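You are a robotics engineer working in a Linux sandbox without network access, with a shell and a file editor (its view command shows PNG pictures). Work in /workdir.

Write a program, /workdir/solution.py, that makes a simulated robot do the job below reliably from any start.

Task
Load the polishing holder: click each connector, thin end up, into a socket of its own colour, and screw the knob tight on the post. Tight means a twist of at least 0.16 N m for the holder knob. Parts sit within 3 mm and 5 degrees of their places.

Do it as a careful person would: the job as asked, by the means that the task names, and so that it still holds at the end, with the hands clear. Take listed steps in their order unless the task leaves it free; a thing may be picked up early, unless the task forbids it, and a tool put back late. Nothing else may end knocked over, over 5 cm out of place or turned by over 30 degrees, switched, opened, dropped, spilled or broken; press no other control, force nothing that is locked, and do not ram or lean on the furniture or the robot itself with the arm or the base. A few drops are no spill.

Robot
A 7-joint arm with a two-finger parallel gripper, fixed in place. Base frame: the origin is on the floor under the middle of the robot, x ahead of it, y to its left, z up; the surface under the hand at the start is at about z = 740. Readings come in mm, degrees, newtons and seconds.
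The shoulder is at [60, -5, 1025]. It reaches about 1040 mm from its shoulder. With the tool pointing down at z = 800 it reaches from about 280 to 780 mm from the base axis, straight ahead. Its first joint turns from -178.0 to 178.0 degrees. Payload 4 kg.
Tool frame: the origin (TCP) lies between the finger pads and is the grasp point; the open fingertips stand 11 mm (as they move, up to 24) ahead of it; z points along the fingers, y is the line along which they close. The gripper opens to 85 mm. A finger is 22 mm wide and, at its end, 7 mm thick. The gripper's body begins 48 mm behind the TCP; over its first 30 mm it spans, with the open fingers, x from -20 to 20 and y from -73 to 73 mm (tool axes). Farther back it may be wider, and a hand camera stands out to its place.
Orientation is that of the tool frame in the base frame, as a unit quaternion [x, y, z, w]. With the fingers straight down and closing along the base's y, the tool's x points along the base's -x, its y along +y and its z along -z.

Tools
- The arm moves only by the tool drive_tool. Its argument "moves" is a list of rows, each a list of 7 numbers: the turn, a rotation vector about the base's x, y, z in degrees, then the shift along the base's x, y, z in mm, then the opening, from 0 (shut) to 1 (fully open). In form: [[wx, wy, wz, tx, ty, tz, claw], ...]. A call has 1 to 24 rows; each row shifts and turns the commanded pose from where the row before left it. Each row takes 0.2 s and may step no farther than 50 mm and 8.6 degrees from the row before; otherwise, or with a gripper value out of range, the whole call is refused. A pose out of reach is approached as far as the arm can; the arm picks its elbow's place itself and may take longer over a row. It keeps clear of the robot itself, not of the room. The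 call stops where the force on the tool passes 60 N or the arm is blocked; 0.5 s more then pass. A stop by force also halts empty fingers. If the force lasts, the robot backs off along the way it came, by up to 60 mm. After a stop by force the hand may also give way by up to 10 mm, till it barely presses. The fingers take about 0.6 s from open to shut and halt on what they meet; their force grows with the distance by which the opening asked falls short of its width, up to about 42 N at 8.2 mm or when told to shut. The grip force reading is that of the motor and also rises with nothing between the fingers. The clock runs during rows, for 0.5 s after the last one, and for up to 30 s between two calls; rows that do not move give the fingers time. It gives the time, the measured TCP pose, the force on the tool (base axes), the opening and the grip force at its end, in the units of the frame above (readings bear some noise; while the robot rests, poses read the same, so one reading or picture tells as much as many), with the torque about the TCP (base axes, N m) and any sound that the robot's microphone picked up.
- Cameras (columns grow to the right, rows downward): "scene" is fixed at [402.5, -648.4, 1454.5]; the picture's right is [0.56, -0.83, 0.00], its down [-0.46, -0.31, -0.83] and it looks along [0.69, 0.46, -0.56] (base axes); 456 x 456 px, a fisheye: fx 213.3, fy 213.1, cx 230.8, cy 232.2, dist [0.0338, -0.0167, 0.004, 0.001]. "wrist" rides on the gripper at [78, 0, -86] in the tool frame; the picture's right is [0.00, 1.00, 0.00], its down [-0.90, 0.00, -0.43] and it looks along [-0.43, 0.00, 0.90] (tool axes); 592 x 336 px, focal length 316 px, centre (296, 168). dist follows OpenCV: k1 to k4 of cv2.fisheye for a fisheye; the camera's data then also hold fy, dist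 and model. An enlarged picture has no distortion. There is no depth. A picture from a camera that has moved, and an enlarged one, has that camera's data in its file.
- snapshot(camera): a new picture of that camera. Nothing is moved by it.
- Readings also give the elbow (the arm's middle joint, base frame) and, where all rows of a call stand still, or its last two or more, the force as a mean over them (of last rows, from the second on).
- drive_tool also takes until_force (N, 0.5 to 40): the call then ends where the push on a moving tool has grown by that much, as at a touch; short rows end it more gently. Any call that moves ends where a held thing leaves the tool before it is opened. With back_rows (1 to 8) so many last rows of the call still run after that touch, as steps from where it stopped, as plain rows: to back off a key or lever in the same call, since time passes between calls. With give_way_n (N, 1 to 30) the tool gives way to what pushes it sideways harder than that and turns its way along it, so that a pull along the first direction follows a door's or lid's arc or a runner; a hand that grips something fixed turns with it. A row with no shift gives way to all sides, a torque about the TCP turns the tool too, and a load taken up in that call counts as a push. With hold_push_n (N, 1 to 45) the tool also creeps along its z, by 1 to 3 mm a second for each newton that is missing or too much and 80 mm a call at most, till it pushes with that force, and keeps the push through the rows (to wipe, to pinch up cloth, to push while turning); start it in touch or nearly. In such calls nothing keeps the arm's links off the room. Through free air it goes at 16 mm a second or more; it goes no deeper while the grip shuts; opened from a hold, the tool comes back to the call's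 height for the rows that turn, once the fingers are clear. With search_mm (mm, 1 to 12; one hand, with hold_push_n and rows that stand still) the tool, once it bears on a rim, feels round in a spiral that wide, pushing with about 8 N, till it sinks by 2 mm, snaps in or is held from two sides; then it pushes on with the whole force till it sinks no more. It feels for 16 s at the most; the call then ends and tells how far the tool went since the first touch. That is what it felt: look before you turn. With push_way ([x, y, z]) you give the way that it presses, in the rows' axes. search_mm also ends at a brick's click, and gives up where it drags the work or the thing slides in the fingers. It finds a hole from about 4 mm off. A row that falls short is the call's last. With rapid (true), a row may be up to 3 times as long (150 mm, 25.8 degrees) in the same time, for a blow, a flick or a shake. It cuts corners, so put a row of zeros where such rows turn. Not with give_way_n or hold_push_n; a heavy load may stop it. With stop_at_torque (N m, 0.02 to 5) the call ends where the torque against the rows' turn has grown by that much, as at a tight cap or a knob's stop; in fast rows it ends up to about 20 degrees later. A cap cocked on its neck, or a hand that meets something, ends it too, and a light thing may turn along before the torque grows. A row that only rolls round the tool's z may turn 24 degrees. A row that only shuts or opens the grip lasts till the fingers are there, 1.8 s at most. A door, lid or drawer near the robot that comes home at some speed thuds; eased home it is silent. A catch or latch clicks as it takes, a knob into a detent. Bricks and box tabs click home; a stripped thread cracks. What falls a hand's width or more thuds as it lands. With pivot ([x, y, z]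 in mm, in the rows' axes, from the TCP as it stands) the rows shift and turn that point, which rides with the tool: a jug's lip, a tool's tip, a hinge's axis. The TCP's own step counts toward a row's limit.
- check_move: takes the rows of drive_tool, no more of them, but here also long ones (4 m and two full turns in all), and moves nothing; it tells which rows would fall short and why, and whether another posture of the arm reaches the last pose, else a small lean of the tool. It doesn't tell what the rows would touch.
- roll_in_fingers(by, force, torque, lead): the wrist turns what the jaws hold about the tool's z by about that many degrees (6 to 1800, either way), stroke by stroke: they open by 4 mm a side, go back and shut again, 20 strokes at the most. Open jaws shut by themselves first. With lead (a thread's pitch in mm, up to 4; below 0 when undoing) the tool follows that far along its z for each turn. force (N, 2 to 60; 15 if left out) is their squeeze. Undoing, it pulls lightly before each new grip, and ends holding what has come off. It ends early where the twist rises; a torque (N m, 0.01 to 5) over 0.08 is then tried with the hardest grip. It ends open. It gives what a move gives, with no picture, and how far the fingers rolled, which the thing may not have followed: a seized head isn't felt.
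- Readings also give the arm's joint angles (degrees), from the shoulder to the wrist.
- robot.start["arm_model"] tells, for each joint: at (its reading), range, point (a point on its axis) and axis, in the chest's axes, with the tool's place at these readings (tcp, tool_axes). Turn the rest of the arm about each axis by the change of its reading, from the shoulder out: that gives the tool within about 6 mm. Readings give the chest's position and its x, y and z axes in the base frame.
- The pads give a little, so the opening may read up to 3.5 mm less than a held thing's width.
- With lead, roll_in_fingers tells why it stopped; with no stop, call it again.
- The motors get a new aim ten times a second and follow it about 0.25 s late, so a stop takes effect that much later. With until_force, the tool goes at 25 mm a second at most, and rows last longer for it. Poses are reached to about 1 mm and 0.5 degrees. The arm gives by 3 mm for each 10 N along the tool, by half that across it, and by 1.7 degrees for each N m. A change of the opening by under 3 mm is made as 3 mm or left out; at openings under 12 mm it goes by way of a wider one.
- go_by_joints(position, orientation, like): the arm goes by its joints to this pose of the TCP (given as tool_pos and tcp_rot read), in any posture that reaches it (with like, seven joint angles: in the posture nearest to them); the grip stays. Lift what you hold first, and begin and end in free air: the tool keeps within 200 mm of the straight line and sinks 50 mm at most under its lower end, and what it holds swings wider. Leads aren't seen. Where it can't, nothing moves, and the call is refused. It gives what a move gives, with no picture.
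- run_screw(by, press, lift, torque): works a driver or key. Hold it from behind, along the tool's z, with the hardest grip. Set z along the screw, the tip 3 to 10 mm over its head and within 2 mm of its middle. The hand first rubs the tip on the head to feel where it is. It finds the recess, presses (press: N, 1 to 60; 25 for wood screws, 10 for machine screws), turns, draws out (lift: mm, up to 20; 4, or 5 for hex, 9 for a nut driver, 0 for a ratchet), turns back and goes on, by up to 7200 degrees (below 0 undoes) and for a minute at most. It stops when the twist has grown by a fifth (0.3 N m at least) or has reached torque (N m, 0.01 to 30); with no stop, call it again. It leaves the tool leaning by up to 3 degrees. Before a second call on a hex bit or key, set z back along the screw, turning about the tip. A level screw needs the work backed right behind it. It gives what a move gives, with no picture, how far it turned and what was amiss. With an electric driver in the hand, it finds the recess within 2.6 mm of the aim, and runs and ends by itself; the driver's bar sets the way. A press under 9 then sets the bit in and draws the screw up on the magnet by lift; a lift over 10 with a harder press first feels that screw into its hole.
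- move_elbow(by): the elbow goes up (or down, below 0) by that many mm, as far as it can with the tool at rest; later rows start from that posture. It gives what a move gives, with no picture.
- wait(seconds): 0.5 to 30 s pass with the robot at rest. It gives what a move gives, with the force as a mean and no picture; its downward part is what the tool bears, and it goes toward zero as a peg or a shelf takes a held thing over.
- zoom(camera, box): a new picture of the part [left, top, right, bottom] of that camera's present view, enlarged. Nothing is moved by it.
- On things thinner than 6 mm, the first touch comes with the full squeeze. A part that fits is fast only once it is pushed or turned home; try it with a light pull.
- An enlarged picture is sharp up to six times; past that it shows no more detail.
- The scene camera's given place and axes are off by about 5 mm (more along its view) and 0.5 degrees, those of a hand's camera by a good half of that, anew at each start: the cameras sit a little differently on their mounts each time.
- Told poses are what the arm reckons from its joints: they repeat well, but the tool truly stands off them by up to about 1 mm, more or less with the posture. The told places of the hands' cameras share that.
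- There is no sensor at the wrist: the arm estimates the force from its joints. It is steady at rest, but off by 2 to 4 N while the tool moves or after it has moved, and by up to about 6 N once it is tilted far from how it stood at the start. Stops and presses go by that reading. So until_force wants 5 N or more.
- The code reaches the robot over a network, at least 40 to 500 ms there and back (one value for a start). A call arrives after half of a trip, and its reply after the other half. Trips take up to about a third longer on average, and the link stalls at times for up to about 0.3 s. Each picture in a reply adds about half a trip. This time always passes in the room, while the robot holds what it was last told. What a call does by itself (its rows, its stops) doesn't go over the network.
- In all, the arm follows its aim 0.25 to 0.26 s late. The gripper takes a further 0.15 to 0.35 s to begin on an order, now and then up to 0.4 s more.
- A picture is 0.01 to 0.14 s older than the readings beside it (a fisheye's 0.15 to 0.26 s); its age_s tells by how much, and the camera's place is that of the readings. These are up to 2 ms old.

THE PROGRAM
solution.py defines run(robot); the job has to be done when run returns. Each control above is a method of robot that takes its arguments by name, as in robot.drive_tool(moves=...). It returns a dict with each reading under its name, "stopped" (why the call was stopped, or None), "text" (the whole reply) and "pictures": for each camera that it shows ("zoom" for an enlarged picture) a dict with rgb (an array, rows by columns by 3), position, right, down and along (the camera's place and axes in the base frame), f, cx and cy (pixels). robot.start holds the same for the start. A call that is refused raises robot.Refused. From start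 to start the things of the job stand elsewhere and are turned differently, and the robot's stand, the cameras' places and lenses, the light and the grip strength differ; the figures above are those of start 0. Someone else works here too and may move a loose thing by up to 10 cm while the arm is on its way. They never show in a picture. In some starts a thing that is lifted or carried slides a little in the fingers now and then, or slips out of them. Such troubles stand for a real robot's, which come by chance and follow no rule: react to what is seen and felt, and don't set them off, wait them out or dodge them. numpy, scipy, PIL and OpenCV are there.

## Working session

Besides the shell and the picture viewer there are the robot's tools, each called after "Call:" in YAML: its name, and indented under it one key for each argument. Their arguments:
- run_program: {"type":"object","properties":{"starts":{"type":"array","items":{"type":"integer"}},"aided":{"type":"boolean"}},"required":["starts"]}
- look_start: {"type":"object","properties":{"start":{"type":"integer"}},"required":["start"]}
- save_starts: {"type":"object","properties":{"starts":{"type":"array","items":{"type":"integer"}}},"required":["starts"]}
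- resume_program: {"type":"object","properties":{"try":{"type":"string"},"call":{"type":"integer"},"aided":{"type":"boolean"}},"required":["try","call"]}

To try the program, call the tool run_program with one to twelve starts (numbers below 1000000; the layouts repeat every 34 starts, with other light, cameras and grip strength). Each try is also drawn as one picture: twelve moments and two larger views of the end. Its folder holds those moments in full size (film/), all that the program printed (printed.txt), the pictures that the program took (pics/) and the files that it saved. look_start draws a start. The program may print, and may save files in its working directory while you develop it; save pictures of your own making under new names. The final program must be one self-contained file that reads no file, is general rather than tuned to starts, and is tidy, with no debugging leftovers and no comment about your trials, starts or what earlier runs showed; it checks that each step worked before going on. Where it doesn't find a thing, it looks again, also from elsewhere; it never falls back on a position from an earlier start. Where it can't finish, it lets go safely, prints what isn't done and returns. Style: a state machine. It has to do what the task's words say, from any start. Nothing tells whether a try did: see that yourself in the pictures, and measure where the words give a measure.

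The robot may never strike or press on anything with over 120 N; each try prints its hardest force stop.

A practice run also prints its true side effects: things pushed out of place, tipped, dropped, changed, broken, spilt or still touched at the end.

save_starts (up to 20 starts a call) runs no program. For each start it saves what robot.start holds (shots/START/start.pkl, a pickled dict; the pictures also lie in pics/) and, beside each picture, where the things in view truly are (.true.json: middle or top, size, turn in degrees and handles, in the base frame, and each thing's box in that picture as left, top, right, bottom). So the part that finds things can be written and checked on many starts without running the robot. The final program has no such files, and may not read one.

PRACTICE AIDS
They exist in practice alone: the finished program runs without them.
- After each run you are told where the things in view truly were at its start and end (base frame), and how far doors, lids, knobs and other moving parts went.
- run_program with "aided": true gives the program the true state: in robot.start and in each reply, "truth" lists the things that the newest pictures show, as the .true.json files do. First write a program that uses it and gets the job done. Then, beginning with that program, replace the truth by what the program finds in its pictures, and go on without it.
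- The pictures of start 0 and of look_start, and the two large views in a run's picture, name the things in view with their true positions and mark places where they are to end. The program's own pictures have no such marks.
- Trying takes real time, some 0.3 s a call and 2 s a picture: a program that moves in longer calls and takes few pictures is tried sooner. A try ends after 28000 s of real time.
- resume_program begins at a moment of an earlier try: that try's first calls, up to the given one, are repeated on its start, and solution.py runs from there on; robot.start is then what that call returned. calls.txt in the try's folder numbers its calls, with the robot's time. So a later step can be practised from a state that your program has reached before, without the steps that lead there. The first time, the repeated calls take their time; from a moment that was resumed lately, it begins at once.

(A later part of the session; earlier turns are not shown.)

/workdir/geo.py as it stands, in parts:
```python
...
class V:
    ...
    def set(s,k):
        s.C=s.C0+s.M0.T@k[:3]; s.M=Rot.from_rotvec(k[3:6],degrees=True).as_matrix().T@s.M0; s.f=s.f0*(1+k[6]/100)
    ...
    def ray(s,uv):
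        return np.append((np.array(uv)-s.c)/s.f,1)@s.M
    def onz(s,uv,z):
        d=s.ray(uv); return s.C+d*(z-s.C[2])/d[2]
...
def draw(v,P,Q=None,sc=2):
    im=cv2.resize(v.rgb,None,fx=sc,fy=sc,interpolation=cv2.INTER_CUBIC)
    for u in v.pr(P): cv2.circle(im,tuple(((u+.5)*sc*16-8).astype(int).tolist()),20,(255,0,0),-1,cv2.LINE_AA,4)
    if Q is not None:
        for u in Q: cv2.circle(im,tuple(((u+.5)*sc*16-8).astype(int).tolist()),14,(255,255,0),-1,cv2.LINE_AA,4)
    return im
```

View /workdir/v/a.png

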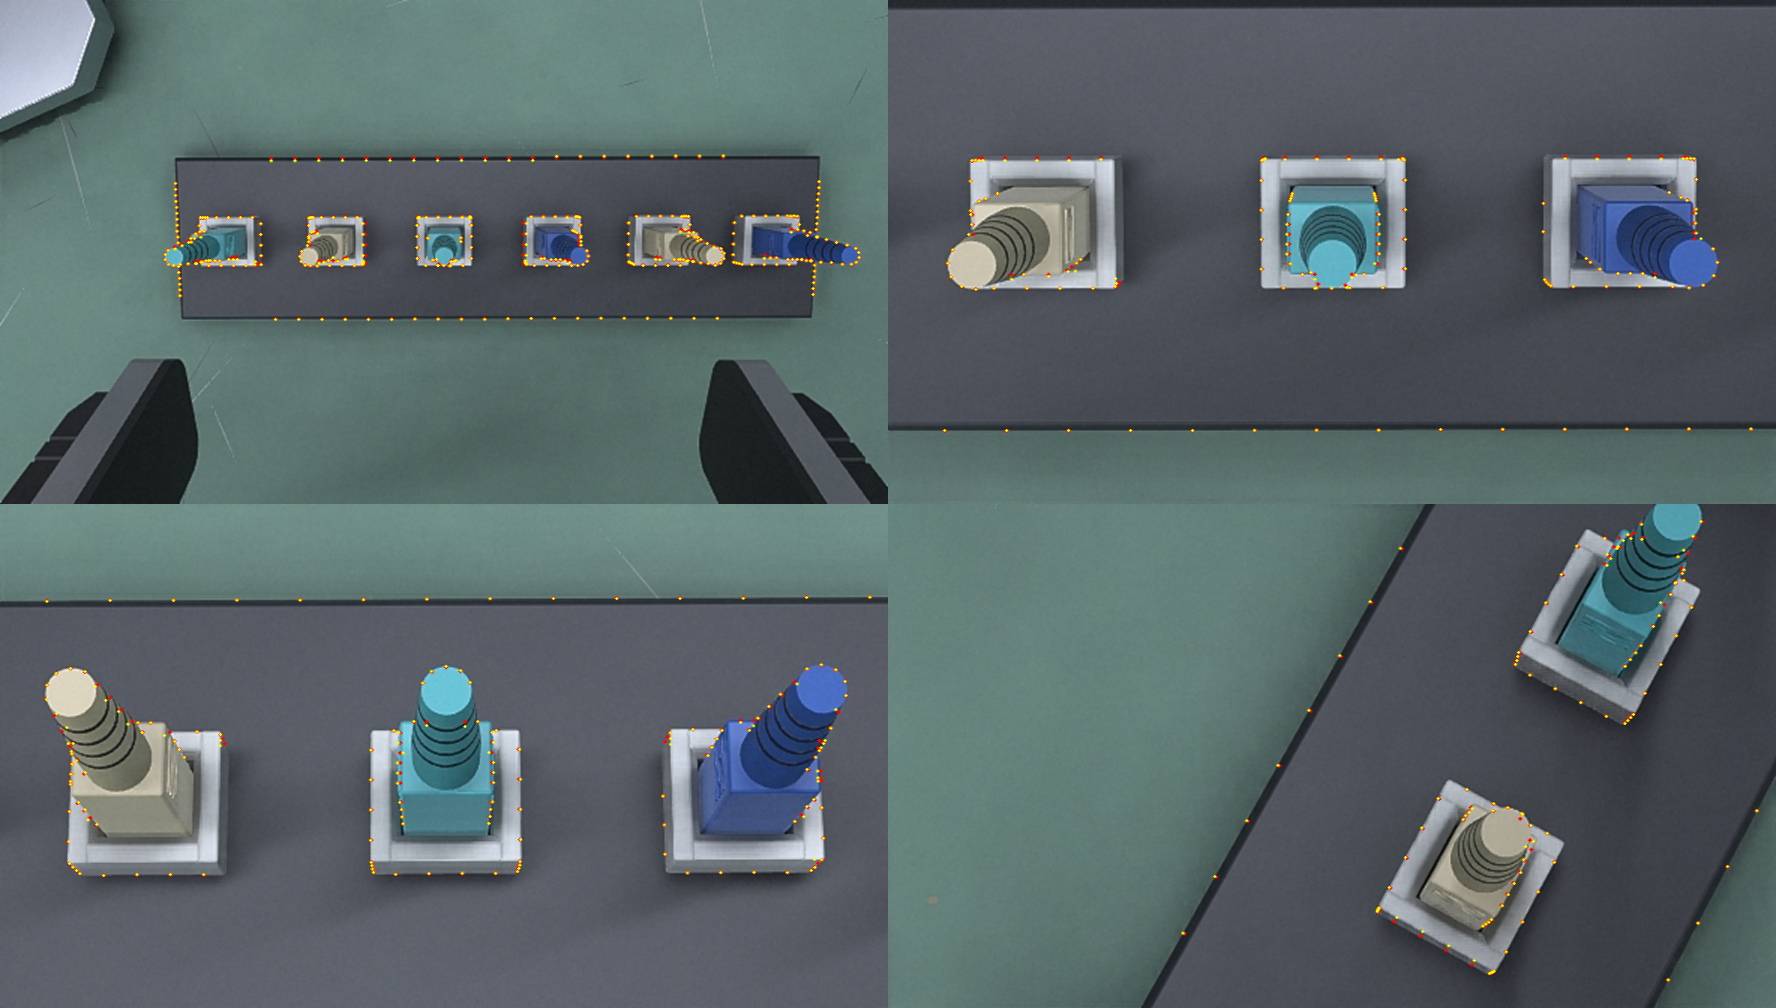

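```bash
cd /workdir; cat > m2.py <<'E'
from geo import *
S=pickle.load(open('runs/006_start11/geo.pkl','rb'))
k=np.array([-0.648,1.289,2.396,-0.224,-0.041,-0.072,0.327])
v=V(S[4]['pic']); s=456/592
for n,uv,z in [('topL',(1377-1184,188),1005),('topR',(1661-1184,61),1005),('footL',(1461-1184,456),740),('back',(1389-1184,368),740)]:
    print(n,v.onz(np.array(uv)*s,z))
v=V(S[2]['pic']); print('footR',v.onz(np.array((222,147))*s,740))
# camera box etc in the tool frame, from two scene views is not available; post:
v=V(S[14]['pic']); v.set(k); c=np.array([658.79,71.68])
def circ(r,z,c=c): a=np.linspace(0,6.28,40); return np.c_[c[0]+r*np.cos(a),c[1]+r*np.sin(a),z+0*a]
P=np.vstack([circ(3,804.6),circ(4,803.4),circ(4,793.6),circ(7,793),circ(7,757.7)])
a=draw(v,P,None,1.5); v=V(S[13]['pic']); v.set(k); b=draw(v,P,None,1.5)
S6=pickle.load(open('runs/005_start6/geo.pkl','rb'))
v=V(S6[30]['pic']); 
c=v.onz((343,308),768)[:2]; print(c)
P=np.vstack([circ(16,768,c),circ(16,754,c),circ(9,740,c)]); d=draw(v,P,None,1.5)
import json
p=json.load(open('runs/004_start6/pics/017_zoom.json')); p['rgb']=cv2.imread('runs/004_start6/pics/017_zoom.png')[...,::-1].copy(); v=V(p)
c=v.onz((295,305),768)[:2]; print(c)
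P=np.vstack([circ(16,768,c),circ(16,754,c),circ(9,740,c)]); v.rgb=np.clip(v.rgb*2.,0,255).astype(np.uint8); e=draw(v,P,None,1.5)
cv2.imwrite('v/a.png',np.vstack([np.hstack([a,b]),np.hstack([d,e])])[...,::-1])
# fingers closed
v=V(S6[36]['pic']); v.C=np.array([76.7,0,-86.6]); v.M=np.array([[0,1,0],[-.9028,0,-.4302],[-.4302,0,.9028]])
def onx(uv,x): d=v.ray(uv); return v.C+d*(x-v.C[0])/d[0]
for n,uv,x in [('tipL',(246,39),11),('tipR',(331,39),11),('padL',(231,213),11),('padR',(344,213),11),('linkL',(207,77),7.5),('linkR',(371,77),7.5),('linkL2',(188,100),7.5),('linkR2',(389,100),7.5),('l3',(167,245),7.5),('r3',(410,245),7.5)]: print(n,onx(uv,x))
E
python3 m2.py
```

```text
topL [ 976.925  301.075 1005.   ]
topR [ 918.5   -105.353 1005.   ]
footL [829.645 321.162 740.   ]
back [1013.317  297.506  740.   ]
footR [771.582 -97.026 740.   ]
[ 634.075 -125.463]
[ 638.824 -127.107]
tipL [11.    -6.691 23.81 ]
tipR [11.     4.799 23.81 ]
padL [ 11.     -6.589 -10.805]
padR [ 11.      4.955 -10.805]
linkL [  7.5   -11.769  19.851]
linkR [ 7.5   10.041 19.851]
linkL2 [  7.5   -13.747  14.501]
linkR2 [ 7.5   11.957 14.501]
l3 [  7.5   -13.232 -11.616]
r3 [  7.5    11.79  -11.616]
```

View /workdir/v/a.png

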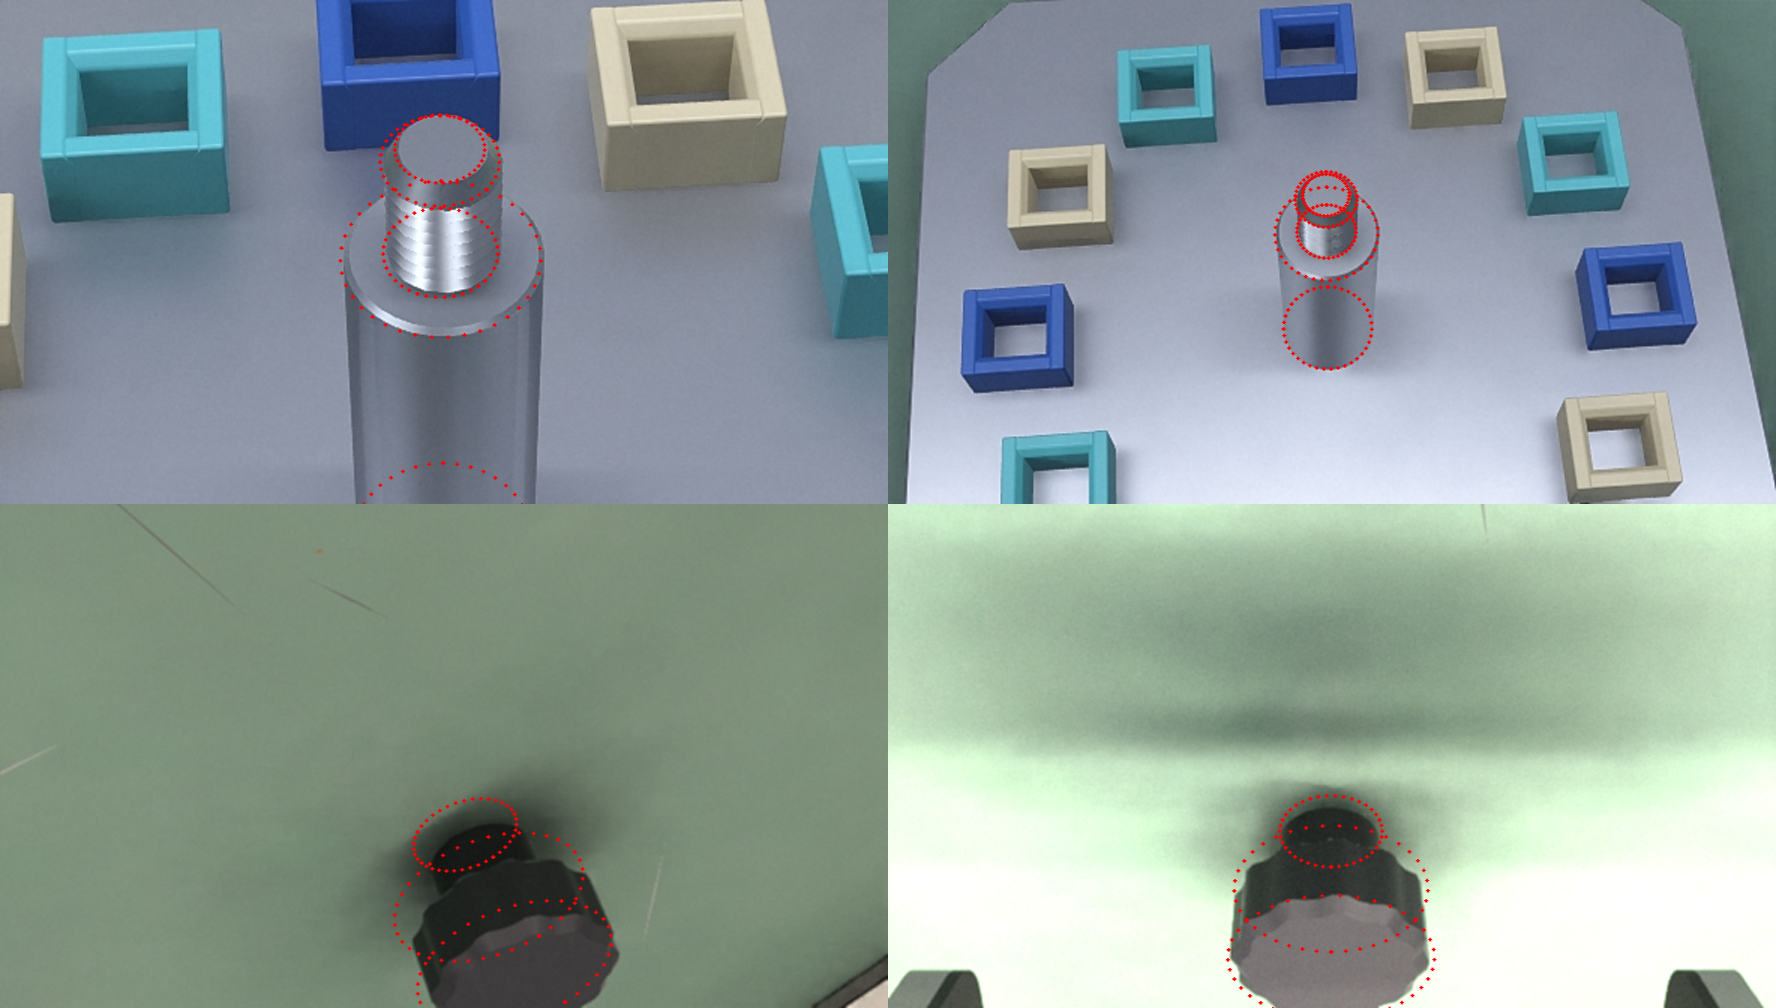

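```bash
cd /workdir
cat > core.py <<'E'
import itertools

import cv2
import numpy as np
from scipy.optimize import least_squares
from scipy.spatial.transform import Rotation

# Sizes in mm. A part's x points away from the robot, its y along the line on
# which the fingers close, its z up.
TABLE_Z = 740.0
RING = 48.0 * np.array([[np.cos(a), np.sin(a), 0.0] for a in np.radians(np.arange(0, 360, 30))])
SOCKET = np.array([6.86, 7.70, 8.72])     # half length, half width, height
HOLDER_FLOOR = 17.7                       # socket floors over the table
POST_SHOULDER, POST_TOP = 36.1, 47.0      # over the socket floors
SLOTS = np.array([[0.0, 32.0 * (i - 2.5), 0.0] for i in range(6)])
POCKET = np.array([7.0, 7.84, 8.7])
RACK_PLATE = np.array([24.75, 97.75, 7.5])
BODY = np.array([3.65, 4.5, 25.2])
BOOT_RADII, CONNECTOR_LENGTH = (3.55, 2.15), 49.3
KNOB_RADIUS, KNOB_HUB, KNOB_HEIGHT = 15.5, 14.0, 28.0

FULL_OPENING = 85.0
WRIST_TO_TCP = 310.0


# ---------------------------------------------------------------- geometry

def turn(axis, degrees):
    return Rotation.from_euler(axis, degrees, degrees=True).as_matrix()


def frame(position=(0, 0, 0), rotation=np.eye(3)):
    pose = np.eye(4)
    pose[:3, :3], pose[:3, 3] = rotation, position
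    return pose


def twist(step):
    """The pose given by a shift and a rotation vector in degrees."""
    return frame(step[:3], Rotation.from_rotvec(step[3:6], degrees=True).as_matrix())


def standing(position, yaw):
    return frame(position, turn('z', yaw))


def apply(pose, points):
    return np.asarray(points, float) @ pose[:3, :3].T + pose[:3, 3]


def inverse(pose):
    return np.linalg.inv(pose)


def yaw_of(pose):
    return np.degrees(np.arctan2(-pose[0, 1], pose[1, 1]))


def difference(start, goal):
    """Shift and rotation vector (degrees) from one pose to another, in base axes."""
    spin = Rotation.from_matrix(goal[:3, :3] @ start[:3, :3].T).as_rotvec(degrees=True)
    return goal[:3, 3] - start[:3, 3], spin


def raised(pose, height):
    return frame((0, 0, height)) @ pose


def hand_axes(yaw, tilt):
    """Fingers down and leaning outward by tilt, with the camera on the outer side."""
    return turn('z', yaw) @ turn('y', -tilt) @ np.diag([1.0, -1.0, -1.0])


def fingertip(opening):
    """How far the fingertips stand ahead of the TCP."""
    return np.sqrt(57.0 ** 2 - (opening / 2 - 5) ** 2) - 32.8


# ------------------------------------------------------------ part outlines

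def block(foot, size):
    """Low and high corner of a block with this half length, half width and height."""
    return np.array([foot - size * [1, 1, 0], foot + size])


def block_edges(corners, eye, spacing=3.0, creases=False):
    """Points on a block's outline as seen from eye, each with its edge's direction."""
    faces = np.array([eye < corners[0], eye > corners[1]])
    rows = []
    for axis, a, b in itertools.product(range(3), (0, 1), (0, 1)):
        i, j = (axis + 1) % 3, (axis + 2) % 3
        seen = int(faces[a, i]) + int(faces[b, j])
        if seen == 1 or (seen == 2 and creases):
            low, high = corners[:, axis]
            count = max(2, int((high - low) / spacing))
            edge = np.zeros((count, 6))
            edge[:, axis] = np.linspace(low + 1.2, high - 1.2, count)
            edge[:, i], edge[:, j], edge[:, 3 + axis] = corners[a, i], corners[b, j], 1
            rows.append(edge)
    return np.vstack(rows)


def arc_edges(radius, height, angles):
    c, s, zero = np.cos(angles), np.sin(angles), 0 * angles
    return np.c_[radius * c, radius * s, zero + height, -s, c, zero]


def connector_blocks(foot):
    boot = np.array([BOOT_RADII[0] - 0.3, BOOT_RADII[0] - 0.3, CONNECTOR_LENGTH])
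    return [block(foot, BODY), block(foot, boot)]


def hidden(points, eye, blocks, shrink=0.05):
    """Which points lie behind one of the blocks."""
    blocks = np.array(blocks)
    way = eye - points
    way = np.where(abs(way) < 1e-9, 1e-9, way)[:, None]
    low = (blocks[None, :, 0] + shrink - points[:, None]) / way
    high = (blocks[None, :, 1] - shrink - points[:, None]) / way
    enter, leave = np.minimum(low, high).max(2), np.maximum(low, high).min(2)
    return (leave > np.maximum(enter, 0)).any(1)


def holder_outline(eye, filled=()):
    sockets = [block(place, SOCKET) for place in RING]
    edges = np.vstack([block_edges(socket, eye) for socket in sockets])
    blocks = sockets + [block(np.zeros(3), np.array([7, 7, POST_TOP]))]
    for socket in filled:
        blocks += connector_blocks(RING[socket])
    return edges[~hidden(edges[:, :3], eye, blocks)]


def rack_outline(eye):
    blocks = [block(place, POCKET) for place in SLOTS]
    plate = block(np.array([0, 0, -RACK_PLATE[2]]), RACK_PLATE)
    rim = block_edges(plate, eye, spacing=6.0)
    edges = np.vstack([block_edges(pocket, eye) for pocket in blocks] + [rim[rim[:, 2] > -0.1]])
    for place in SLOTS:
        blocks += connector_blocks(place)
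    return edges[~hidden(edges[:, :3], eye, blocks)]


def connector_outline(eye):
    body = block_edges(block(np.zeros(3), BODY), eye, spacing=1.0, creases=True)
    heights = np.linspace(BODY[2], CONNECTOR_LENGTH, 9)
    radii = np.linspace(*BOOT_RADII, 9)
    boot = [block(np.array([0, 0, z]), np.array([r, r, 3.0])) for z, r in zip(heights[:-1], radii)]
    side = np.array([-eye[1], eye[0], 0]) / np.hypot(eye[0], eye[1])
    flanks = [[*(sign * r * side + [0, 0, z]), 0, 0, 1]
              for z, r in zip(heights[2:-1], radii[2:-1]) for sign in (-1, 1)]
    tip = arc_edges(radii[-1], heights[-1], np.linspace(0, 2 * np.pi, 16, endpoint=False))
    return np.vstack([body[~hidden(body[:, :3], eye, boot)], flanks, tip])


def knob_outline(eye):
    facing = np.arctan2(eye[1], eye[0])
    half = np.linspace(-1.5, 1.5, 30)
    return np.vstack([arc_edges(KNOB_RADIUS, KNOB_HUB + 0.7, facing + half),
                      arc_edges(KNOB_RADIUS, KNOB_HEIGHT - 1.5, facing + np.pi + half)])


def finger_blocks(opening):
    """The gripper's parts that can block the camera's view, in the tool frame."""
    tip, inner = fingertip(opening), opening / 2 - 1
    blocks = []
    for low, high in (([-13, inner, tip - 45], [13, inner + 17, tip + 2]),
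                      ([-22, inner, -70], [22, inner + 60, tip - 30])):
        corners = np.array([low, high], float)
        blocks += [corners, np.sort(corners * [1, -1, 1], axis=0)]
    return blocks


# ------------------------------------------------------------------ pictures

class View:
    """A picture from the wrist camera, with the camera's and the hand's pose."""

    def __init__(self, picture, mount_error, tool, opening):
        self.rgb = np.asarray(picture['rgb'])
        self.smooth = cv2.GaussianBlur(self.rgb.astype(np.float32), (0, 0), 0.9)
        axes = np.array([picture['right'], picture['down'], picture['along']]).T
        self.told = frame(picture['position'], Rotation.from_matrix(axes).as_matrix())
        self.camera = self.told @ mount_error
        self.focal = picture['f']
        self.centre = np.array([picture['cx'], picture['cy']]) - 0.5
        self.tool, self.opening = tool, opening

    @property
    def eye(self):
        return self.camera[:3, 3]

    def project(self, points):
        local = (points - self.eye) @ self.camera[:3, :3]
        return self.focal * local[..., :2] / np.maximum(local[..., 2:], 1.0) + self.centre

    def scale(self, point):
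        """Pixels per mm at a point."""
        return self.focal / max(1.0, (point - self.eye) @ self.camera[:3, 2])

    def inside(self, pixels, margin=0.0):
        size = np.array(self.rgb.shape[1::-1])
        return ((pixels >= margin) & (pixels <= size - 1 - margin)).all(-1)

    def behind_hand(self, points, held=()):
        back = inverse(self.tool)
        covered = hidden(apply(back, points), apply(back, self.eye), finger_blocks(self.opening))
        for pose, blocks in held:
            back = inverse(pose)
            covered |= hidden(apply(back, points), apply(back, self.eye), blocks, -1.0)
        return covered

    def sample(self, pixels, image=None):
        pixels = np.asarray(pixels, np.float32)
        flat = pixels.reshape(-1, pixels.shape[-2], 2)
        colours = cv2.remap(self.smooth if image is None else image, flat[..., 0], flat[..., 1],
                            cv2.INTER_LINEAR, borderMode=cv2.BORDER_REPLICATE)
        return colours.reshape(*pixels.shape[:-1], -1)

    def normals(self, pose, edges):
        """Where the edges of a part at pose appear, and the way across them."""
        pixels = self.project(apply(pose, edges[:, :3]))
        along = self.project(apply(pose, edges[:, :3] + 0.1 * edges[:, 3:])) - pixels
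        along /= np.linalg.norm(along, axis=1, keepdims=True) + 1e-9
        return pixels, along[:, ::-1] * [-1, 1]

    def contrast(self, pixels, normals):
        """Colour change per pixel across the edges."""
        return np.linalg.norm(self.sample(pixels + 0.5 * normals) - self.sample(pixels - 0.5 * normals), axis=-1)

    def nearest_edges(self, pixels, normals, reach):
        """The strongest edge within reach along each normal, and whether there is one."""
        steps = np.arange(-reach, reach + 0.01, 0.5)
        line = pixels[:, None] + normals[:, None] * steps[:, None]
        along = (normals[:, ::-1] * [1, -1])[:, None]
        change = sum(self.contrast(line + k * along, normals[:, None]) for k in (-1, 0, 1)) / 3
        before, here, after = change[:, :-2], change[:, 1:-1], change[:, 2:]
        peaks = here * (here >= before) * (here >= after) * (1 - 0.5 * (steps[1:-1] / reach) ** 2)
        pick = np.arange(len(pixels)), peaks.argmax(1)
        curve = np.minimum(before[pick] - 2 * here[pick] + after[pick], -1e-6)
        offset = steps[1:-1][pick[1]] + np.clip(0.25 * (before[pick] - after[pick]) / curve, -0.5, 0.5)
        return pixels + normals * offset[:, None], (peaks[pick] > 2.5) & self.inside(pixels, 2)


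class Fit:
    """A part's outline, matched to the edges in a view.

    freedom holds the expected error of the guess along and about the part's
    axes (mm, degrees); search is how far off it may be along them.
    """

    EDGE_NOISE = 0.15

    def __init__(self, view, outline, guess, freedom, search=(), held=None):
        self.view, self.outline, self.held = view, outline, held
        self.pose, self.match, self.count = guess, 0.0, 0
        self.scale = view.scale(guess[:3, 3])
        if len(self.visible_edges()) < 12:
            return
        step = self.coarse_step(search) if search else np.zeros(6)
        weight = 1 / np.maximum(freedom, 1e-3)
        for reach in (1.5, 1.0, 0.7, 0.5):
            self.pose = guess @ twist(step)
            edges = self.visible_edges()
            if len(edges) < 12:
                return
            pixels, normals = view.normals(self.pose, edges)
            found, good = view.nearest_edges(pixels, normals, max(2, round(reach * self.scale)))
            self.points, self.found, self.across = edges[good, :3], found[good], normals[good]
            step = least_squares(lambda s: np.r_[self.costs(guess @ twist(s)), s * weight],
                                 step, x_scale=1 / weight, max_nfev=12).x
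        self.pose, self.step = guess @ twist(step), step
        self.count = int((abs(self.errors(self.pose)) < max(0.35, 0.7 / self.scale)).sum())
        self.match = self.count / len(edges)

    def visible_edges(self):
        edges = self.outline(apply(inverse(self.pose), self.view.eye))
        points = apply(self.pose, edges[:, :3])
        seen = self.view.inside(self.view.project(points), 3)
        if self.held is not None:
            seen &= ~self.view.behind_hand(points, self.held)
        return edges[seen]

    def coarse_step(self, search):
        """The step on a grid, given as (axis, range, spacing), that lays the outline on the most contrast."""
        edges = self.visible_edges()
        edges = edges[::max(1, len(edges) // 150)]
        _, normals = self.view.normals(self.pose, edges)
        grids = [np.arange(-span, span + 1e-6, spacing) for _, span, spacing in search]
        steps = np.zeros((np.prod([len(grid) for grid in grids]), 6))
        steps[:, [axis for axis, _, _ in search]] = list(itertools.product(*grids))
        spins = Rotation.from_rotvec(steps[:, 3:], degrees=True).as_matrix()
        points = np.einsum('kij,nj->kni', spins, edges[:, :3]) + steps[:, None, :3]
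        pixels = self.view.project(apply(self.pose, points))
        contrast = self.view.contrast(pixels, normals * max(1.0, 0.7 * self.scale))
        return steps[np.minimum(contrast, 30).mean(1).argmax()]

    def errors(self, pose):
        """Distances in mm between the outline at pose and the edges found."""
        return ((self.view.project(apply(pose, self.points)) - self.found) * self.across).sum(1) / self.scale

    def costs(self, pose):
        errors = self.errors(pose) / max(self.EDGE_NOISE, 0.3 / self.scale)
        return np.sign(errors) * np.sqrt(np.log1p(errors ** 2))


ON_TABLE = np.array([10, 10, 3, 0, 0, 10.0])


def calibrate(fits):
    """The error of the camera's mount, from fits of one part in several views."""
    mount_spread = np.array([3, 3, 3, 0.3, 0.3, 0.3])
    first = fits[0].pose

    def residuals(x):
        part = first @ standing(x[6:9], x[9])
        arm_errors = x[10:].reshape(-1, 3)
        costs = []
        for fit, arm_error in zip(fits, arm_errors):
            fit.view.camera = frame(arm_error) @ fit.view.told @ twist(x[:6])
            costs.append(fit.errors(part) / 0.2)
        return np.r_[np.concatenate(costs), x[:6] / mount_spread, x[10:] / 0.2]

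    x = least_squares(residuals, np.zeros(10 + 3 * len(fits))).x
    x = least_squares(residuals, x, loss='soft_l1').x
    return x[:6], first @ standing(x[6:9], x[9]), abs(x[10:]).max()


# ----------------------------------------------------------------------- arm

class Blocked(Exception):
    """A move through free air did not get to its goal."""


class Arm:
    def __init__(self, robot):
        self.robot = robot
        self.reading = robot.start
        self.asked_opening = FULL_OPENING
        self.mount_error = np.eye(4)
        first = View(robot.start['pictures']['wrist'], np.eye(4), self.tool, FULL_OPENING)
        self.mount, self.lens = inverse(self.tool) @ first.told, first

    @property
    def tool(self):
        return frame(self.reading['tool_pos'], Rotation.from_quat(self.reading['tcp_rot']).as_matrix())

    @property
    def opening(self):
        return self.reading['grip_width']

    @property
    def force(self):
        return np.array(self.reading.get('mean force', self.reading['ft_force']), float)

    def row(self, shift=(0, 0, 0), spin=(0, 0, 0)):
        return [float(v) for v in (*spin, *shift, self.asked_opening / FULL_OPENING)]

    def line(self, shift, spin=(0, 0, 0), stride=45.0):
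        count = int(np.ceil(max(np.linalg.norm(shift) / stride, np.linalg.norm(spin) / 8.4, 1)))
        return [self.row(np.divide(shift, count), np.divide(spin, count))] * count

    def drive(self, rows, **options):
        for first in range(0, len(rows), 24):
            self.reading = self.robot.drive_tool(moves=rows[first:first + 24], **options)
            if self.reading['stopped']:
                break
        return self.reading['stopped']

    def go(self, *poses, stride=45.0, **options):
        """Through free air, by straight lines through the poses."""
        rows, start = [], self.tool
        for pose in poses:
            rows += self.line(*difference(start, pose), stride) + [self.row()]
            start = pose
        stopped = self.drive(rows, **options)
        shift, spin = difference(self.tool, poses[-1])
        if np.linalg.norm(shift) > 4 or np.linalg.norm(spin) > 3:
            raise Blocked(stopped or 'the pose is out of reach')

    def settle(self, pose, tolerance=0.2, tries=3):
        """Takes out what a move has left of the way to pose."""
        for _ in range(tries):
            shift, spin = difference(self.tool, pose)
            if np.linalg.norm(shift) < tolerance and np.linalg.norm(spin) < 0.3:
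                break
            self.drive(self.line(shift, spin) + [self.row()])

    def grip(self, opening):
        self.asked_opening = opening
        self.drive([self.row()] * 3)
        return self.opening

    def look(self, point=None, zoom=1.0):
        """A picture from the wrist, enlarged about a point if one is given."""
        if point is None:
            picture = self.robot.snapshot(camera='wrist')['pictures']['wrist']
        else:
            self.lens.camera = self.tool @ self.mount @ self.mount_error
            size = np.array(self.lens.rgb.shape[1::-1], float)
            half = size / zoom / 2
            middle = np.clip(self.lens.project(np.asarray(point)), half, size - half)
            box = [float(v) for v in (*(middle - half), *(middle + half))]
            picture = self.robot.zoom(camera='wrist', box=box)['pictures']['zoom']
        return View(picture, self.mount_error, self.tool, self.opening)

    def viewpoint(self, point, yaw, tilt, distance):
        """The tool pose from which the camera looks at a point."""
        axes = hand_axes(yaw, tilt)
        return frame(point - axes @ apply(self.mount, (0, 0, distance)), axes)


def grasp_in_part(height, tilt, width):
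    """The tool's pose in the frame of a part that the fingertips hold at this height."""
    axes = hand_axes(0, tilt)
    return frame(np.array([0, 0, height]) - axes[:, 2] * fingertip(width), axes)

E
cat > expbase.py <<'E'
import pickle
np.set_printoptions(precision=2,suppress=True,linewidth=200)
def tr(robot,name): return [t for t in robot.snapshot(camera='wrist')['truth'] if t['name']==name]
def rd(a,tag):
    r=a.reading
    extra=[l for l in r['text'].split('\n') if l.split(':')[0] not in ('clock','tool_pos','tcp_rot','ft_force','wrist_torque','grip_width','gripper_force','joint angles','elbow','chest position','chest axes','mean force',"joints allow a turn about the tool's z of")]
    print(tag,r['clock'],r['tool_pos'],'F',r['ft_force'],'T',r['wrist_torque'],'g',r['grip_width'],r['gripper_force'],extra)
def flip(a,p=(500,0,1050),tilt=15):
    a.reading=a.robot.go_by_joints(position=list(map(float,p)),orientation=Rotation.from_matrix(hand_axes(0,tilt)).as_quat().tolist(),like=[0,20,0,90,0,70,0])
def drawfit(f,name,sc=1.5):
    v=f.view; im=cv2.resize(v.rgb,None,fx=sc,fy=sc,interpolation=cv2.INTER_CUBIC)
    for Q,c,r in((v.project(apply(f.pose,f.visible_edges()[:,:3])),(255,0,0),20),(getattr(f,'found',[]),(255,255,0),12)):
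        for u in Q: cv2.circle(im,tuple(((u+.5)*sc*16-8).astype(int).tolist()),r,c,-1,cv2.LINE_AA,4)
    if name: cv2.imwrite(name,im[...,::-1])
    return im
def calib(a,H):
    fits=[]
    for yaw,tilt in [(0,35),(-50,15),(50,15),(0,10)]:
        a.go(a.viewpoint(H[:3,3],yaw,tilt,230)); a.drive([a.row()])
        v=a.look(H[:3,3],1.8); f=Fit(v,holder_outline,H,ON_TABLE,[(0,6,.75),(1,6,.75),(2,4,2)],held=()); fits.append(f)
        print('calib',f.pose[:3,3],yaw_of(f.pose),f.match,a.reading['joint angles'])
    x,H,e=calibrate(fits); print('mount',x,H[:3,3],yaw_of(H),e); a.mount_error=twist(x)
    return H
E
cat > exp1.py <<'E'
def run(robot):
    a=Arm(robot); T=robot.start['truth']; flip(a); rd(a,'flip')
    t=[t for t in T if t['name']=='polishing holder'][0]
    H=standing([*t['centre'][:2],757.7],t['yaw']+90); H=calib(a,H)
    t=[t for t in T if t['name']=='connector rack'][0]
    K=standing([*t['centre'][:2],747.5],t['yaw']+90)
    G=grasp_in_part(15,15,9); filled=[]
    for slot,sock in [(0,0),(1,1),(2,9)]:
        a.asked_opening=20
        g=K@frame(SLOTS[slot])@G
        a.go(raised(g,100),raised(g,45)); rd(a,'over rack')
        f=Fit(a.look(apply(K,SLOTS[slot]),1.5),rack_outline,K,ON_TABLE,[(0,4,.75),(1,4,.75)],held=()); K=f.pose; print('rack',K[:3,3],yaw_of(K),f.match); drawfit(f,f'rack{slot}.png')
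        C=K@frame(SLOTS[slot]); g=C@G
        a.go(g,stride=20); print('err',*difference(a.tool,g)); a.settle(g); print('err',*difference(a.tool,g)); rd(a,'down')
        a.grip(0); rd(a,'grip'); inhand=inverse(a.tool)@C
        a.go(raised(a.tool,80),stride=20); rd(a,'up')
        S=H@frame(RING[sock]); a.go(raised(S,70)@inverse(inhand),raised(S,18)@inverse(inhand)); rd(a,'hover')
        C=a.tool@inhand
        f=Fit(a.look(apply(C,(0,0,25)),4),connector_outline,C,np.array([2,1,1,.5,3,1])); print('conn',f.step,f.match); drawfit(f,f'conn{slot}.png'); inhand=inverse(a.tool)@f.pose
        f=Fit(a.look(H[:3,3],1.3),lambda e:holder_outline(e,filled),H,ON_TABLE,held=[(f.pose,connector_blocks(np.zeros(3)))]); H=f.pose; print('holder',H[:3,3],yaw_of(H),f.match); drawfit(f,f'hold{slot}.png')
        S=H@frame(RING[sock]); g=raised(S,11)@inverse(inhand)
        a.go(g); print('err',*difference(a.tool,g)); a.settle(g); print('err',*difference(a.tool,g)); rd(a,'mouth')
        for k in range(14):
            a.drive([a.row((0,0,-(2 if k<4 else 1.2))),a.row()]); rd(a,f'  foot {apply(inverse(S)@a.tool@inhand,(0,0,0))}')
            if a.reading['stopped'] or a.force[2]>30: break
        a.look(S[:3,3],4)
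        a.drive([a.row((0,0,a.force[2]*.3)),a.row()]); rd(a,'unload')
        a.grip(14); rd(a,'open')
        a.go(raised(a.tool,60),stride=15); rd(a,'away'); filled.append(sock)
    a.go(a.viewpoint(H[:3,3],0,35,230)); a.look(H[:3,3],2)
E
cat core.py expbase.py exp1.py > solution.py
```

```text
(no output)
```

Call:
run_program:
  starts: [11]
  aided: true

```text
start 11: the program crashed; ended at 60 s after 46 calls; force stops 0; side effects: none; picture: runs/007_start11/film.png
truly, at the start (base frame, mm): polishing holder middle [659.0, 72.0, 772.0], turned -86.0 degrees; blue connector middle [700.0, 234.0, 772.0], turned -75.0 degrees; beige connector middle [530.0, -40.0, 772.0], turned -109.0 degrees; teal connector middle [667.0, 358.0, 772.0], turned -75.0 degrees; blue connector middle [510.0, -101.0, 772.0], turned -109.0 degrees; beige connector middle [675.0, 327.0, 772.0], turned -75.0 degrees; teal connector middle [708.0, 204.0, 772.0], turned -75.0 degrees; blue connector middle [489.0, -161.0, 772.0], turned -109.0 degrees; beige connector middle [683.0, 296.0, 772.0], turned -75.0 degrees; teal connector middle [520.0, -70.0, 772.0], turned -109.0 degrees; blue connector middle [692.0, 265.0, 772.0], turned -75.0 degrees; beige connector middle [499.0, -131.0, 772.0], turned -109.0 degrees; teal connector middle [541.0, -10.0, 772.0], turned -109.0 degrees; holder knob middle [647.0, -159.0, 754.0], turned 111.0 degrees; connector rack middle [515.0, -85.0, 748.0], turned -109.0 degrees; connector rack middle [688.0, 281.0, 748.0], turned -75.0 degrees
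truly, at the end (base frame, mm): polishing holder middle [659.0, 72.0, 772.0], turned -86.0 degrees; blue connector middle [700.0, 234.0, 772.0], turned -75.0 degrees; beige connector middle [530.0, -40.0, 772.0], turned -109.0 degrees; teal connector middle [667.0, 358.0, 772.0], turned -75.0 degrees; beige connector middle [675.0, 327.0, 772.0], turned -75.0 degrees; teal connector middle [708.0, 204.0, 772.0], turned -75.0 degrees; blue connector middle [708.0, 76.0, 787.0], turned -86.0 degrees; beige connector middle [683.0, 296.0, 772.0], turned -75.0 degrees; blue connector middle [692.0, 265.0, 772.0], turned -75.0 degrees; teal connector middle [541.0, -10.0, 772.0], turned -109.0 degrees; holder knob middle [647.0, -159.0, 754.0], turned 111.0 degrees; leaflet middle [895.0, 100.0, 873.0], turned -98.0 degrees; connector rack middle [688.0, 281.0, 748.0], turned -75.0 degrees; connector rack middle [515.0, -85.0, 748.0], turned -109.0 degrees
0.71 -0.09 -0.05] 0.8727272727272727
holder [658.79  71.5  758.03] 4.453879260384751 1.0
err [-0.69  0.54 -0.07] [ 0.21  0.07 -0.33]
err [-0.39 -0.16 -0.17] [0.14 0.19 0.12]
mouth 41.0 [702.2, 76.3, 810.6] F [-0.5, 0.2, -3.0] T [0.14, -0.07, -0.06] g 9.1 32.9 []
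  foot [ 0.61 -0.2   8.89] 42.0 [702.3, 76.1, 808.3] F [-0.6, -0.2, -2.9] T [0.18, -0.12, 0.04] g 9.1 32.7 []
  foot [ 0.73 -0.01  7.09] 43.0 [702.4, 76.3, 806.5] F [-0.6, 0.2, -2.5] T [0.11, -0.05, 0.1] g 9.1 32.6 []
  foot [ 0.5  -0.29  5.29] 44.1 [702.2, 76.0, 804.7] F [-0.4, 1.0, -2.4] T [-0.06, 0.03, 0.09] g 9.1 33.2 []
  foot [-0.03 -0.65  5.19] 45.1 [701.7, 75.6, 804.6] F [-2.3, 0.6, 0.9] T [-0.06, 0.07, 0.06] g 8.8 32.7 []
  foot [-0.03 -0.65  4.69] 46.1 [701.7, 75.6, 804.1] F [-2.0, 1.1, 1.5] T [-0.08, 0.06, 0.07] g 8.8 32.5 []
  foot [-0.03 -0.65  4.09] 47.1 [701.7, 75.6, 803.5] F [-2.8, 0.6, 3.1] T [-0.03, 0.13, 0.07] g 8.8 33.4 []
  foot [-0.03 -0.65  4.09] 48.2 [701.7, 75.6, 803.5] F [-3.1, 0.6, 3.7] T [-0.04, 0.13, 0.06] g 8.8 32.7 []
  foot [-0.03 -0.65  3.79] 49.2 [701.7, 75.6, 803.2] F [-3.6, 0.6, 4.7] T [-0.05, 0.13, 0.07] g 8.8 32.8 []
  foot [-0.13 -0.64  3.59] 50.2 [701.6, 75.6, 803.0] F [-4.4, 0.4, 6.3] T [-0.05, 0.16, 0.07] g 8.8 32.4 []
  foot [-0.01 -0.65  3.58] 51.3 [701.8, 75.6, 803.0] F [-6.5, 0.0, 8.4] T [-0.06, 0.21, 0.06] g 8.8 33.0 []
  foot [-0.23 -0.43  3.3 ] 52.3 [701.4, 75.8, 802.7] F [-5.8, -0.1, 9.0] T [-0.02, 0.2, 0.07] g 8.8 32.9 []
  foot [-0.15 -0.43  3.21] 53.3 [701.4, 75.8, 802.6] F [-6.4, -0.1, 10.5] T [-0.04, 0.22, 0.07] g 8.8 32.7 []
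  foot [-0.05 -0.44  3.01] 54.4 [701.5, 75.8, 802.4] F [-7.0, -0.2, 11.9] T [-0.04, 0.25, 0.07] g 8.8 32.6 []
  foot [-0.01 -0.16  1.8 ] 55.4 [701.6, 76.0, 801.2] F [-7.1, 0.2, 12.1] T [-0.09, 0.19, 0.06] g 8.8 33.1 []
unload 56.6 [701.7, 76.0, 801.2] F [-5.3, 0.3, 7.9] T [-0.06, 0.14, 0.07] g 8.8 32.8 []
open 58.7 [701.7, 76.0, 801.4] F [-0.3, 1.0, -2.6] T [-0.07, 0.03, 0.06] g 14.0 0.1 []
Traceback (most recent call last):
  File "solution.py", line 468, in run
    a.go(raised(a.tool,60),stride=15); rd(a,'away'); filled.append(sock)
    ~~~~^^^^^^^^^^^^^^^^^^^^^^^^^^^^^
  File "solution.py", line 378, in go
    raise Blocked(stopped or 'the pose is out of reach')
<run_path>.Blocked: the pose is out of reach
```

```bash
cd /workdir; head -22 runs/007_start11/printed.txt; tail -8 runs/007_start11/calls.txt; ls runs/007_start11/pics | tail -3; python3 - <<'E'
import cv2,numpy as np,glob
d='runs/007_start11/'
L=[cv2.imread(d+n) for n in('rack0.png','conn0.png','hold0.png')]+[cv2.resize(cv2.imread(sorted(glob.glob(d+'pics/*zoom.png'))[-1]),None,fx=1.5,fy=1.5)]
cv2.imwrite('v/a.png',np.vstack([np.hstack(L[:2]),np.hstack(L[2:])]))
E
```

```text
flip 8.5 [500.2, -0.4, 1049.9] F [0.6, 0.5, -0.9] T [-0.03, 0.24, -0.1] g 85.3 0.1 []
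calib [660.5   71.25 761.82] 4.296743312311012 0.9886363636363636 [21.0, 30.0, 13.7, 118.0, 10.6, -1.7, -21.8]
calib [660.12  69.07 760.91] 4.280463601773237 0.9924242424242424 [31.3, 45.0, 31.6, 77.9, -11.1, 53.8, -53.2]
calib [661.3   73.47 761.19] 4.283651815151925 0.9924242424242424 [-7.4, 41.5, -13.5, 81.1, -3.0, 47.7, 49.8]
calib [661.95  70.93 760.47] 4.286922688507431 0.9583333333333334 [11.7, 41.4, 8.1, 78.2, -5.6, 51.0, -3.0]
mount [-0.82  1.26  3.53 -0.25  0.02 -0.09] [658.88  71.79 757.95] 4.375343889157389 0.22404047544248742
over rack 25.3 [482.4, -158.1, 830.8] F [0.5, 2.0, -0.9] T [-0.29, 0.05, 0.06] g 19.5 0.1 []
rack [515.06 -85.65 747.98] -18.707367397992076 0.9041095890410958
err [ 0.16 -0.12  0.25] [-0.01  0.15  0.1 ]
err [-0.24  0.38 -0.55] [-0.27 -0.04  0.07]
down 30.1 [483.7, -159.8, 786.9] F [-0.1, 1.8, -2.3] T [-0.18, -0.04, -0.12] g 19.5 0.0 []
grip 31.7 [483.6, -159.0, 786.5] F [0.2, 1.2, -2.6] T [-0.15, -0.01, -0.11] g 9.1 33.1 []
up 33.3 [483.3, -159.5, 866.7] F [0.2, 0.6, -1.8] T [0.02, 0.22, 0.06] g 9.1 32.6 []
hover 36.4 [700.2, 76.2, 814.2] F [-0.4, 1.9, -2.9] T [-0.14, -0.05, -0.05] g 9.1 32.8 []
conn [-1.46 -0.33 -2.88  0.71 -0.09 -0.05] 0.8727272727272727
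holder [658.79  71.5  758.03] 4.453879260384751 1.0
err [-0.69  0.54 -0.07] [ 0.21  0.07 -0.33]
err [-0.39 -0.16 -0.17] [0.14 0.19 0.12]
mouth 41.0 [702.2, 76.3, 810.6] F [-0.5, 0.2, -3.0] T [0.14, -0.07, -0.06] g 9.1 32.9 []
  foot [ 0.61 -0.2   8.89] 42.0 [702.3, 76.1, 808.3] F [-0.6, -0.2, -2.9] T [0.18, -0.12, 0.04] g 9.1 32.7 []
  foot [ 0.73 -0.01  7.09] 43.0 [702.4, 76.3, 806.5] F [-0.6, 0.2, -2.5] T [0.11, -0.05, 0.1] g 9.1 32.6 []
  foot [ 0.5  -0.29  5.29] 44.1 [702.2, 76.0, 804.7] F [-0.4, 1.0, -2.4] T [-0.06, 0.03, 0.09] g 9.1 33.2 []
39 52.3 s drive_tool
40 53.3 s drive_tool
41 54.4 s drive_tool
42 55.4 s drive_tool
43 55.5 s zoom
44 56.6 s drive_tool
45 58.7 s drive_tool
46 60.3 s drive_tool
029_zoom.png
052_zoom.json
052_zoom.png
```

View /workdir/v/a.png

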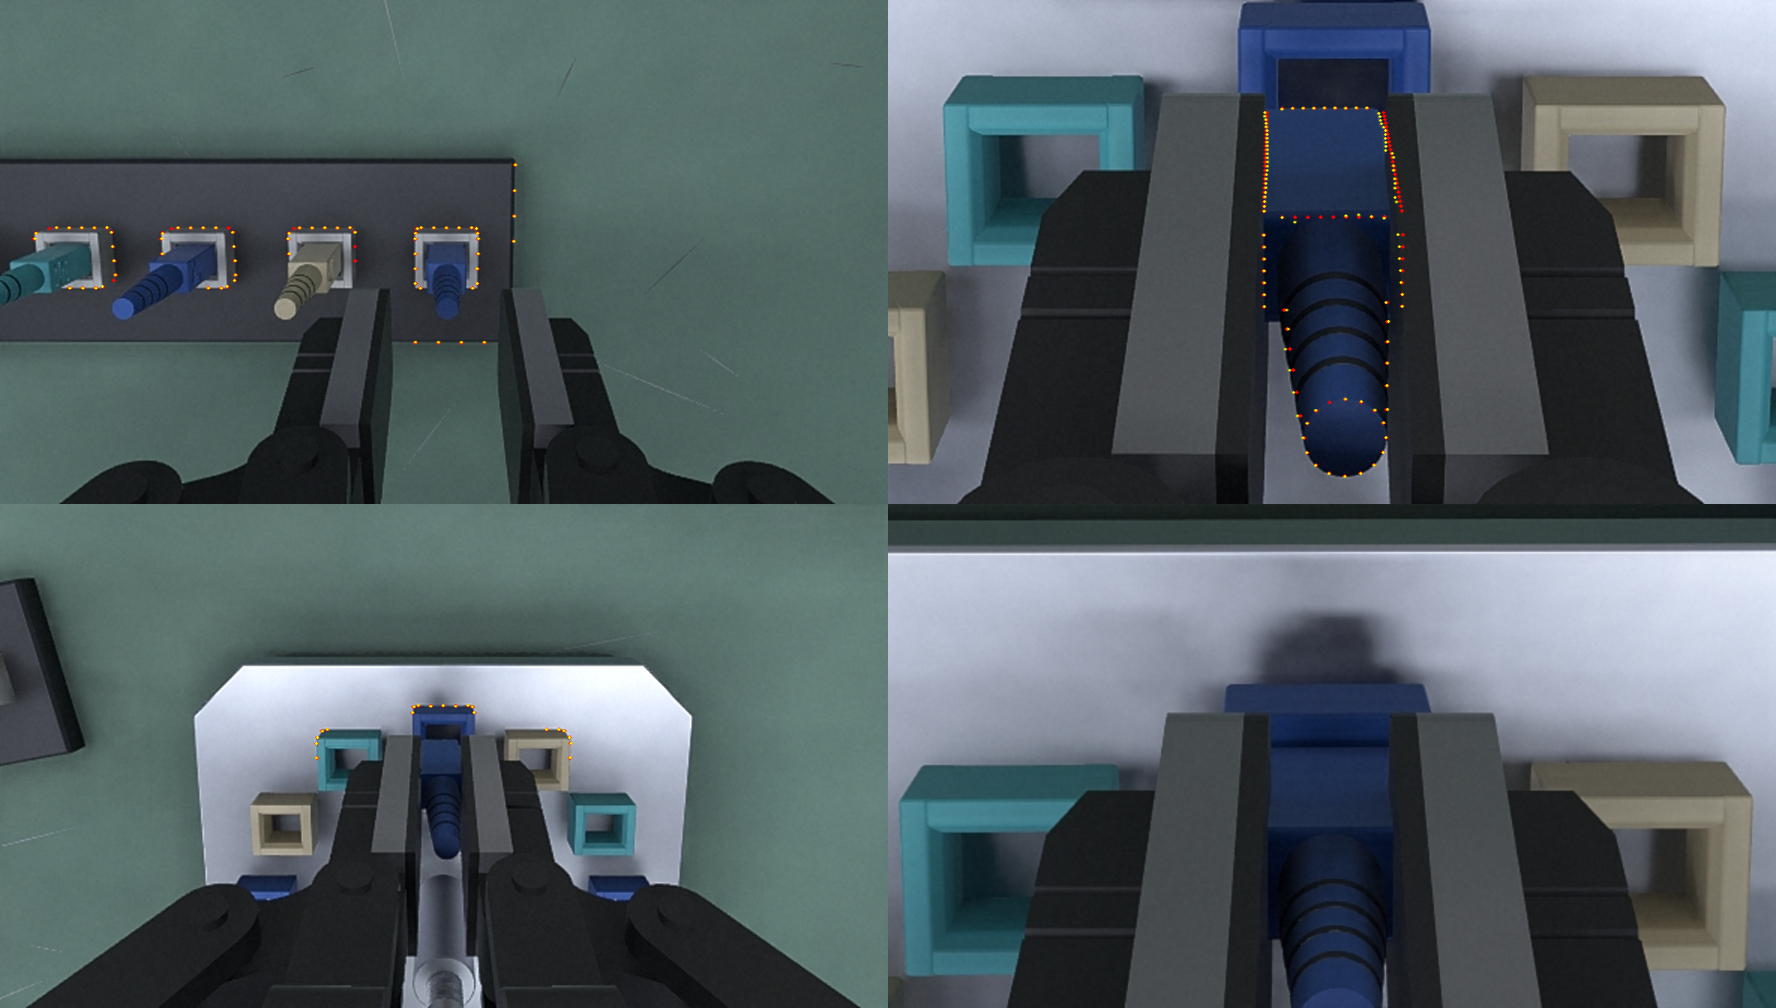

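```bash
cd /workdir; python3 - <<'E'
import re
s=open('core.py').read()
s=s.replace("HOLDER_FLOOR = 17.7 ","HOLDER_FLOOR = 18.0 ").replace("97.75, 7.5]","97.75, 8.0]")
s=s.replace("""    for low, high in (([-13, inner, tip - 45], [13, inner + 17, tip + 2]),
                      ([-22, inner, -70], [22, inner + 60, tip - 30])):""","""    for low, high in (([-12, inner, tip - 45], [12, inner + 9, tip + 1]),
                      ([-9, inner, tip - 45], [9, inner + 15.5, tip - 2]),
                      ([-20, inner, -70], [20, inner + 20, tip - 41]),
                      ([-15, inner, -70], [15, inner + 60, tip - 44])):""")
s=s.replace("""        stopped = self.drive(rows, **options)
        shift, spin = difference(self.tool, poses[-1])
""","""        stopped = self.drive(rows, **options)
        shift, spin = difference(self.tool, poses[-1])
        if not stopped and np.linalg.norm(shift) > 3:
            print('again',shift,spin)
            stopped = self.drive(self.line(shift, spin, stride) + [self.row()], **options)
            shift, spin = difference(self.tool, poses[-1])
""")
open('core.py','w').write(s)
s=open('exp1.py').read()
s=s.replace("np.array([2,1,1,.5,3,1])","np.array([2,1,.01,.5,3,1])").replace("(2,9)]","(2,9),(3,2)]")
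a=s.index("        for k in range(14)"); b=s.index("        a.grip(14)")
s=s[:a]+"""        def st(t): rd(a,f'  {t} foot {apply(inverse(S)@a.tool@inhand,(0,0,0))}')
        a.drive(a.line((0,0,-14),stride=2),until_force=6); st('touch')
        if slot<2:
          for F in (6,9,12,16,20,25):
            a.drive([a.row()]*5,hold_push_n=F,push_way=[0,0,-1]); st(f'push {F}')
            if 'click' in a.reading['text']: break
        else:
          for F in (6,6,6):
            a.drive(a.line((0,0,-10),stride=1),until_force=F); st(f'push {F}')
            if 'click' in a.reading['text']: break
        a.drive([a.row()]*3); st('rest')
        a.look(S[:3,3],4)
"""+s[b:]
s=s.replace("print('err',*difference(a.tool,g)); a.settle(g); print('err',*difference(a.tool,g)); rd(a,'down')","").replace("rd(a,'over rack')","").replace("; rd(a,'up')","").replace("; rd(a,'hover')","")
open('exp1.py','w').write(s)
E
cat core.py expbase.py exp1.py > solution.py
```

```text
(no output)
```

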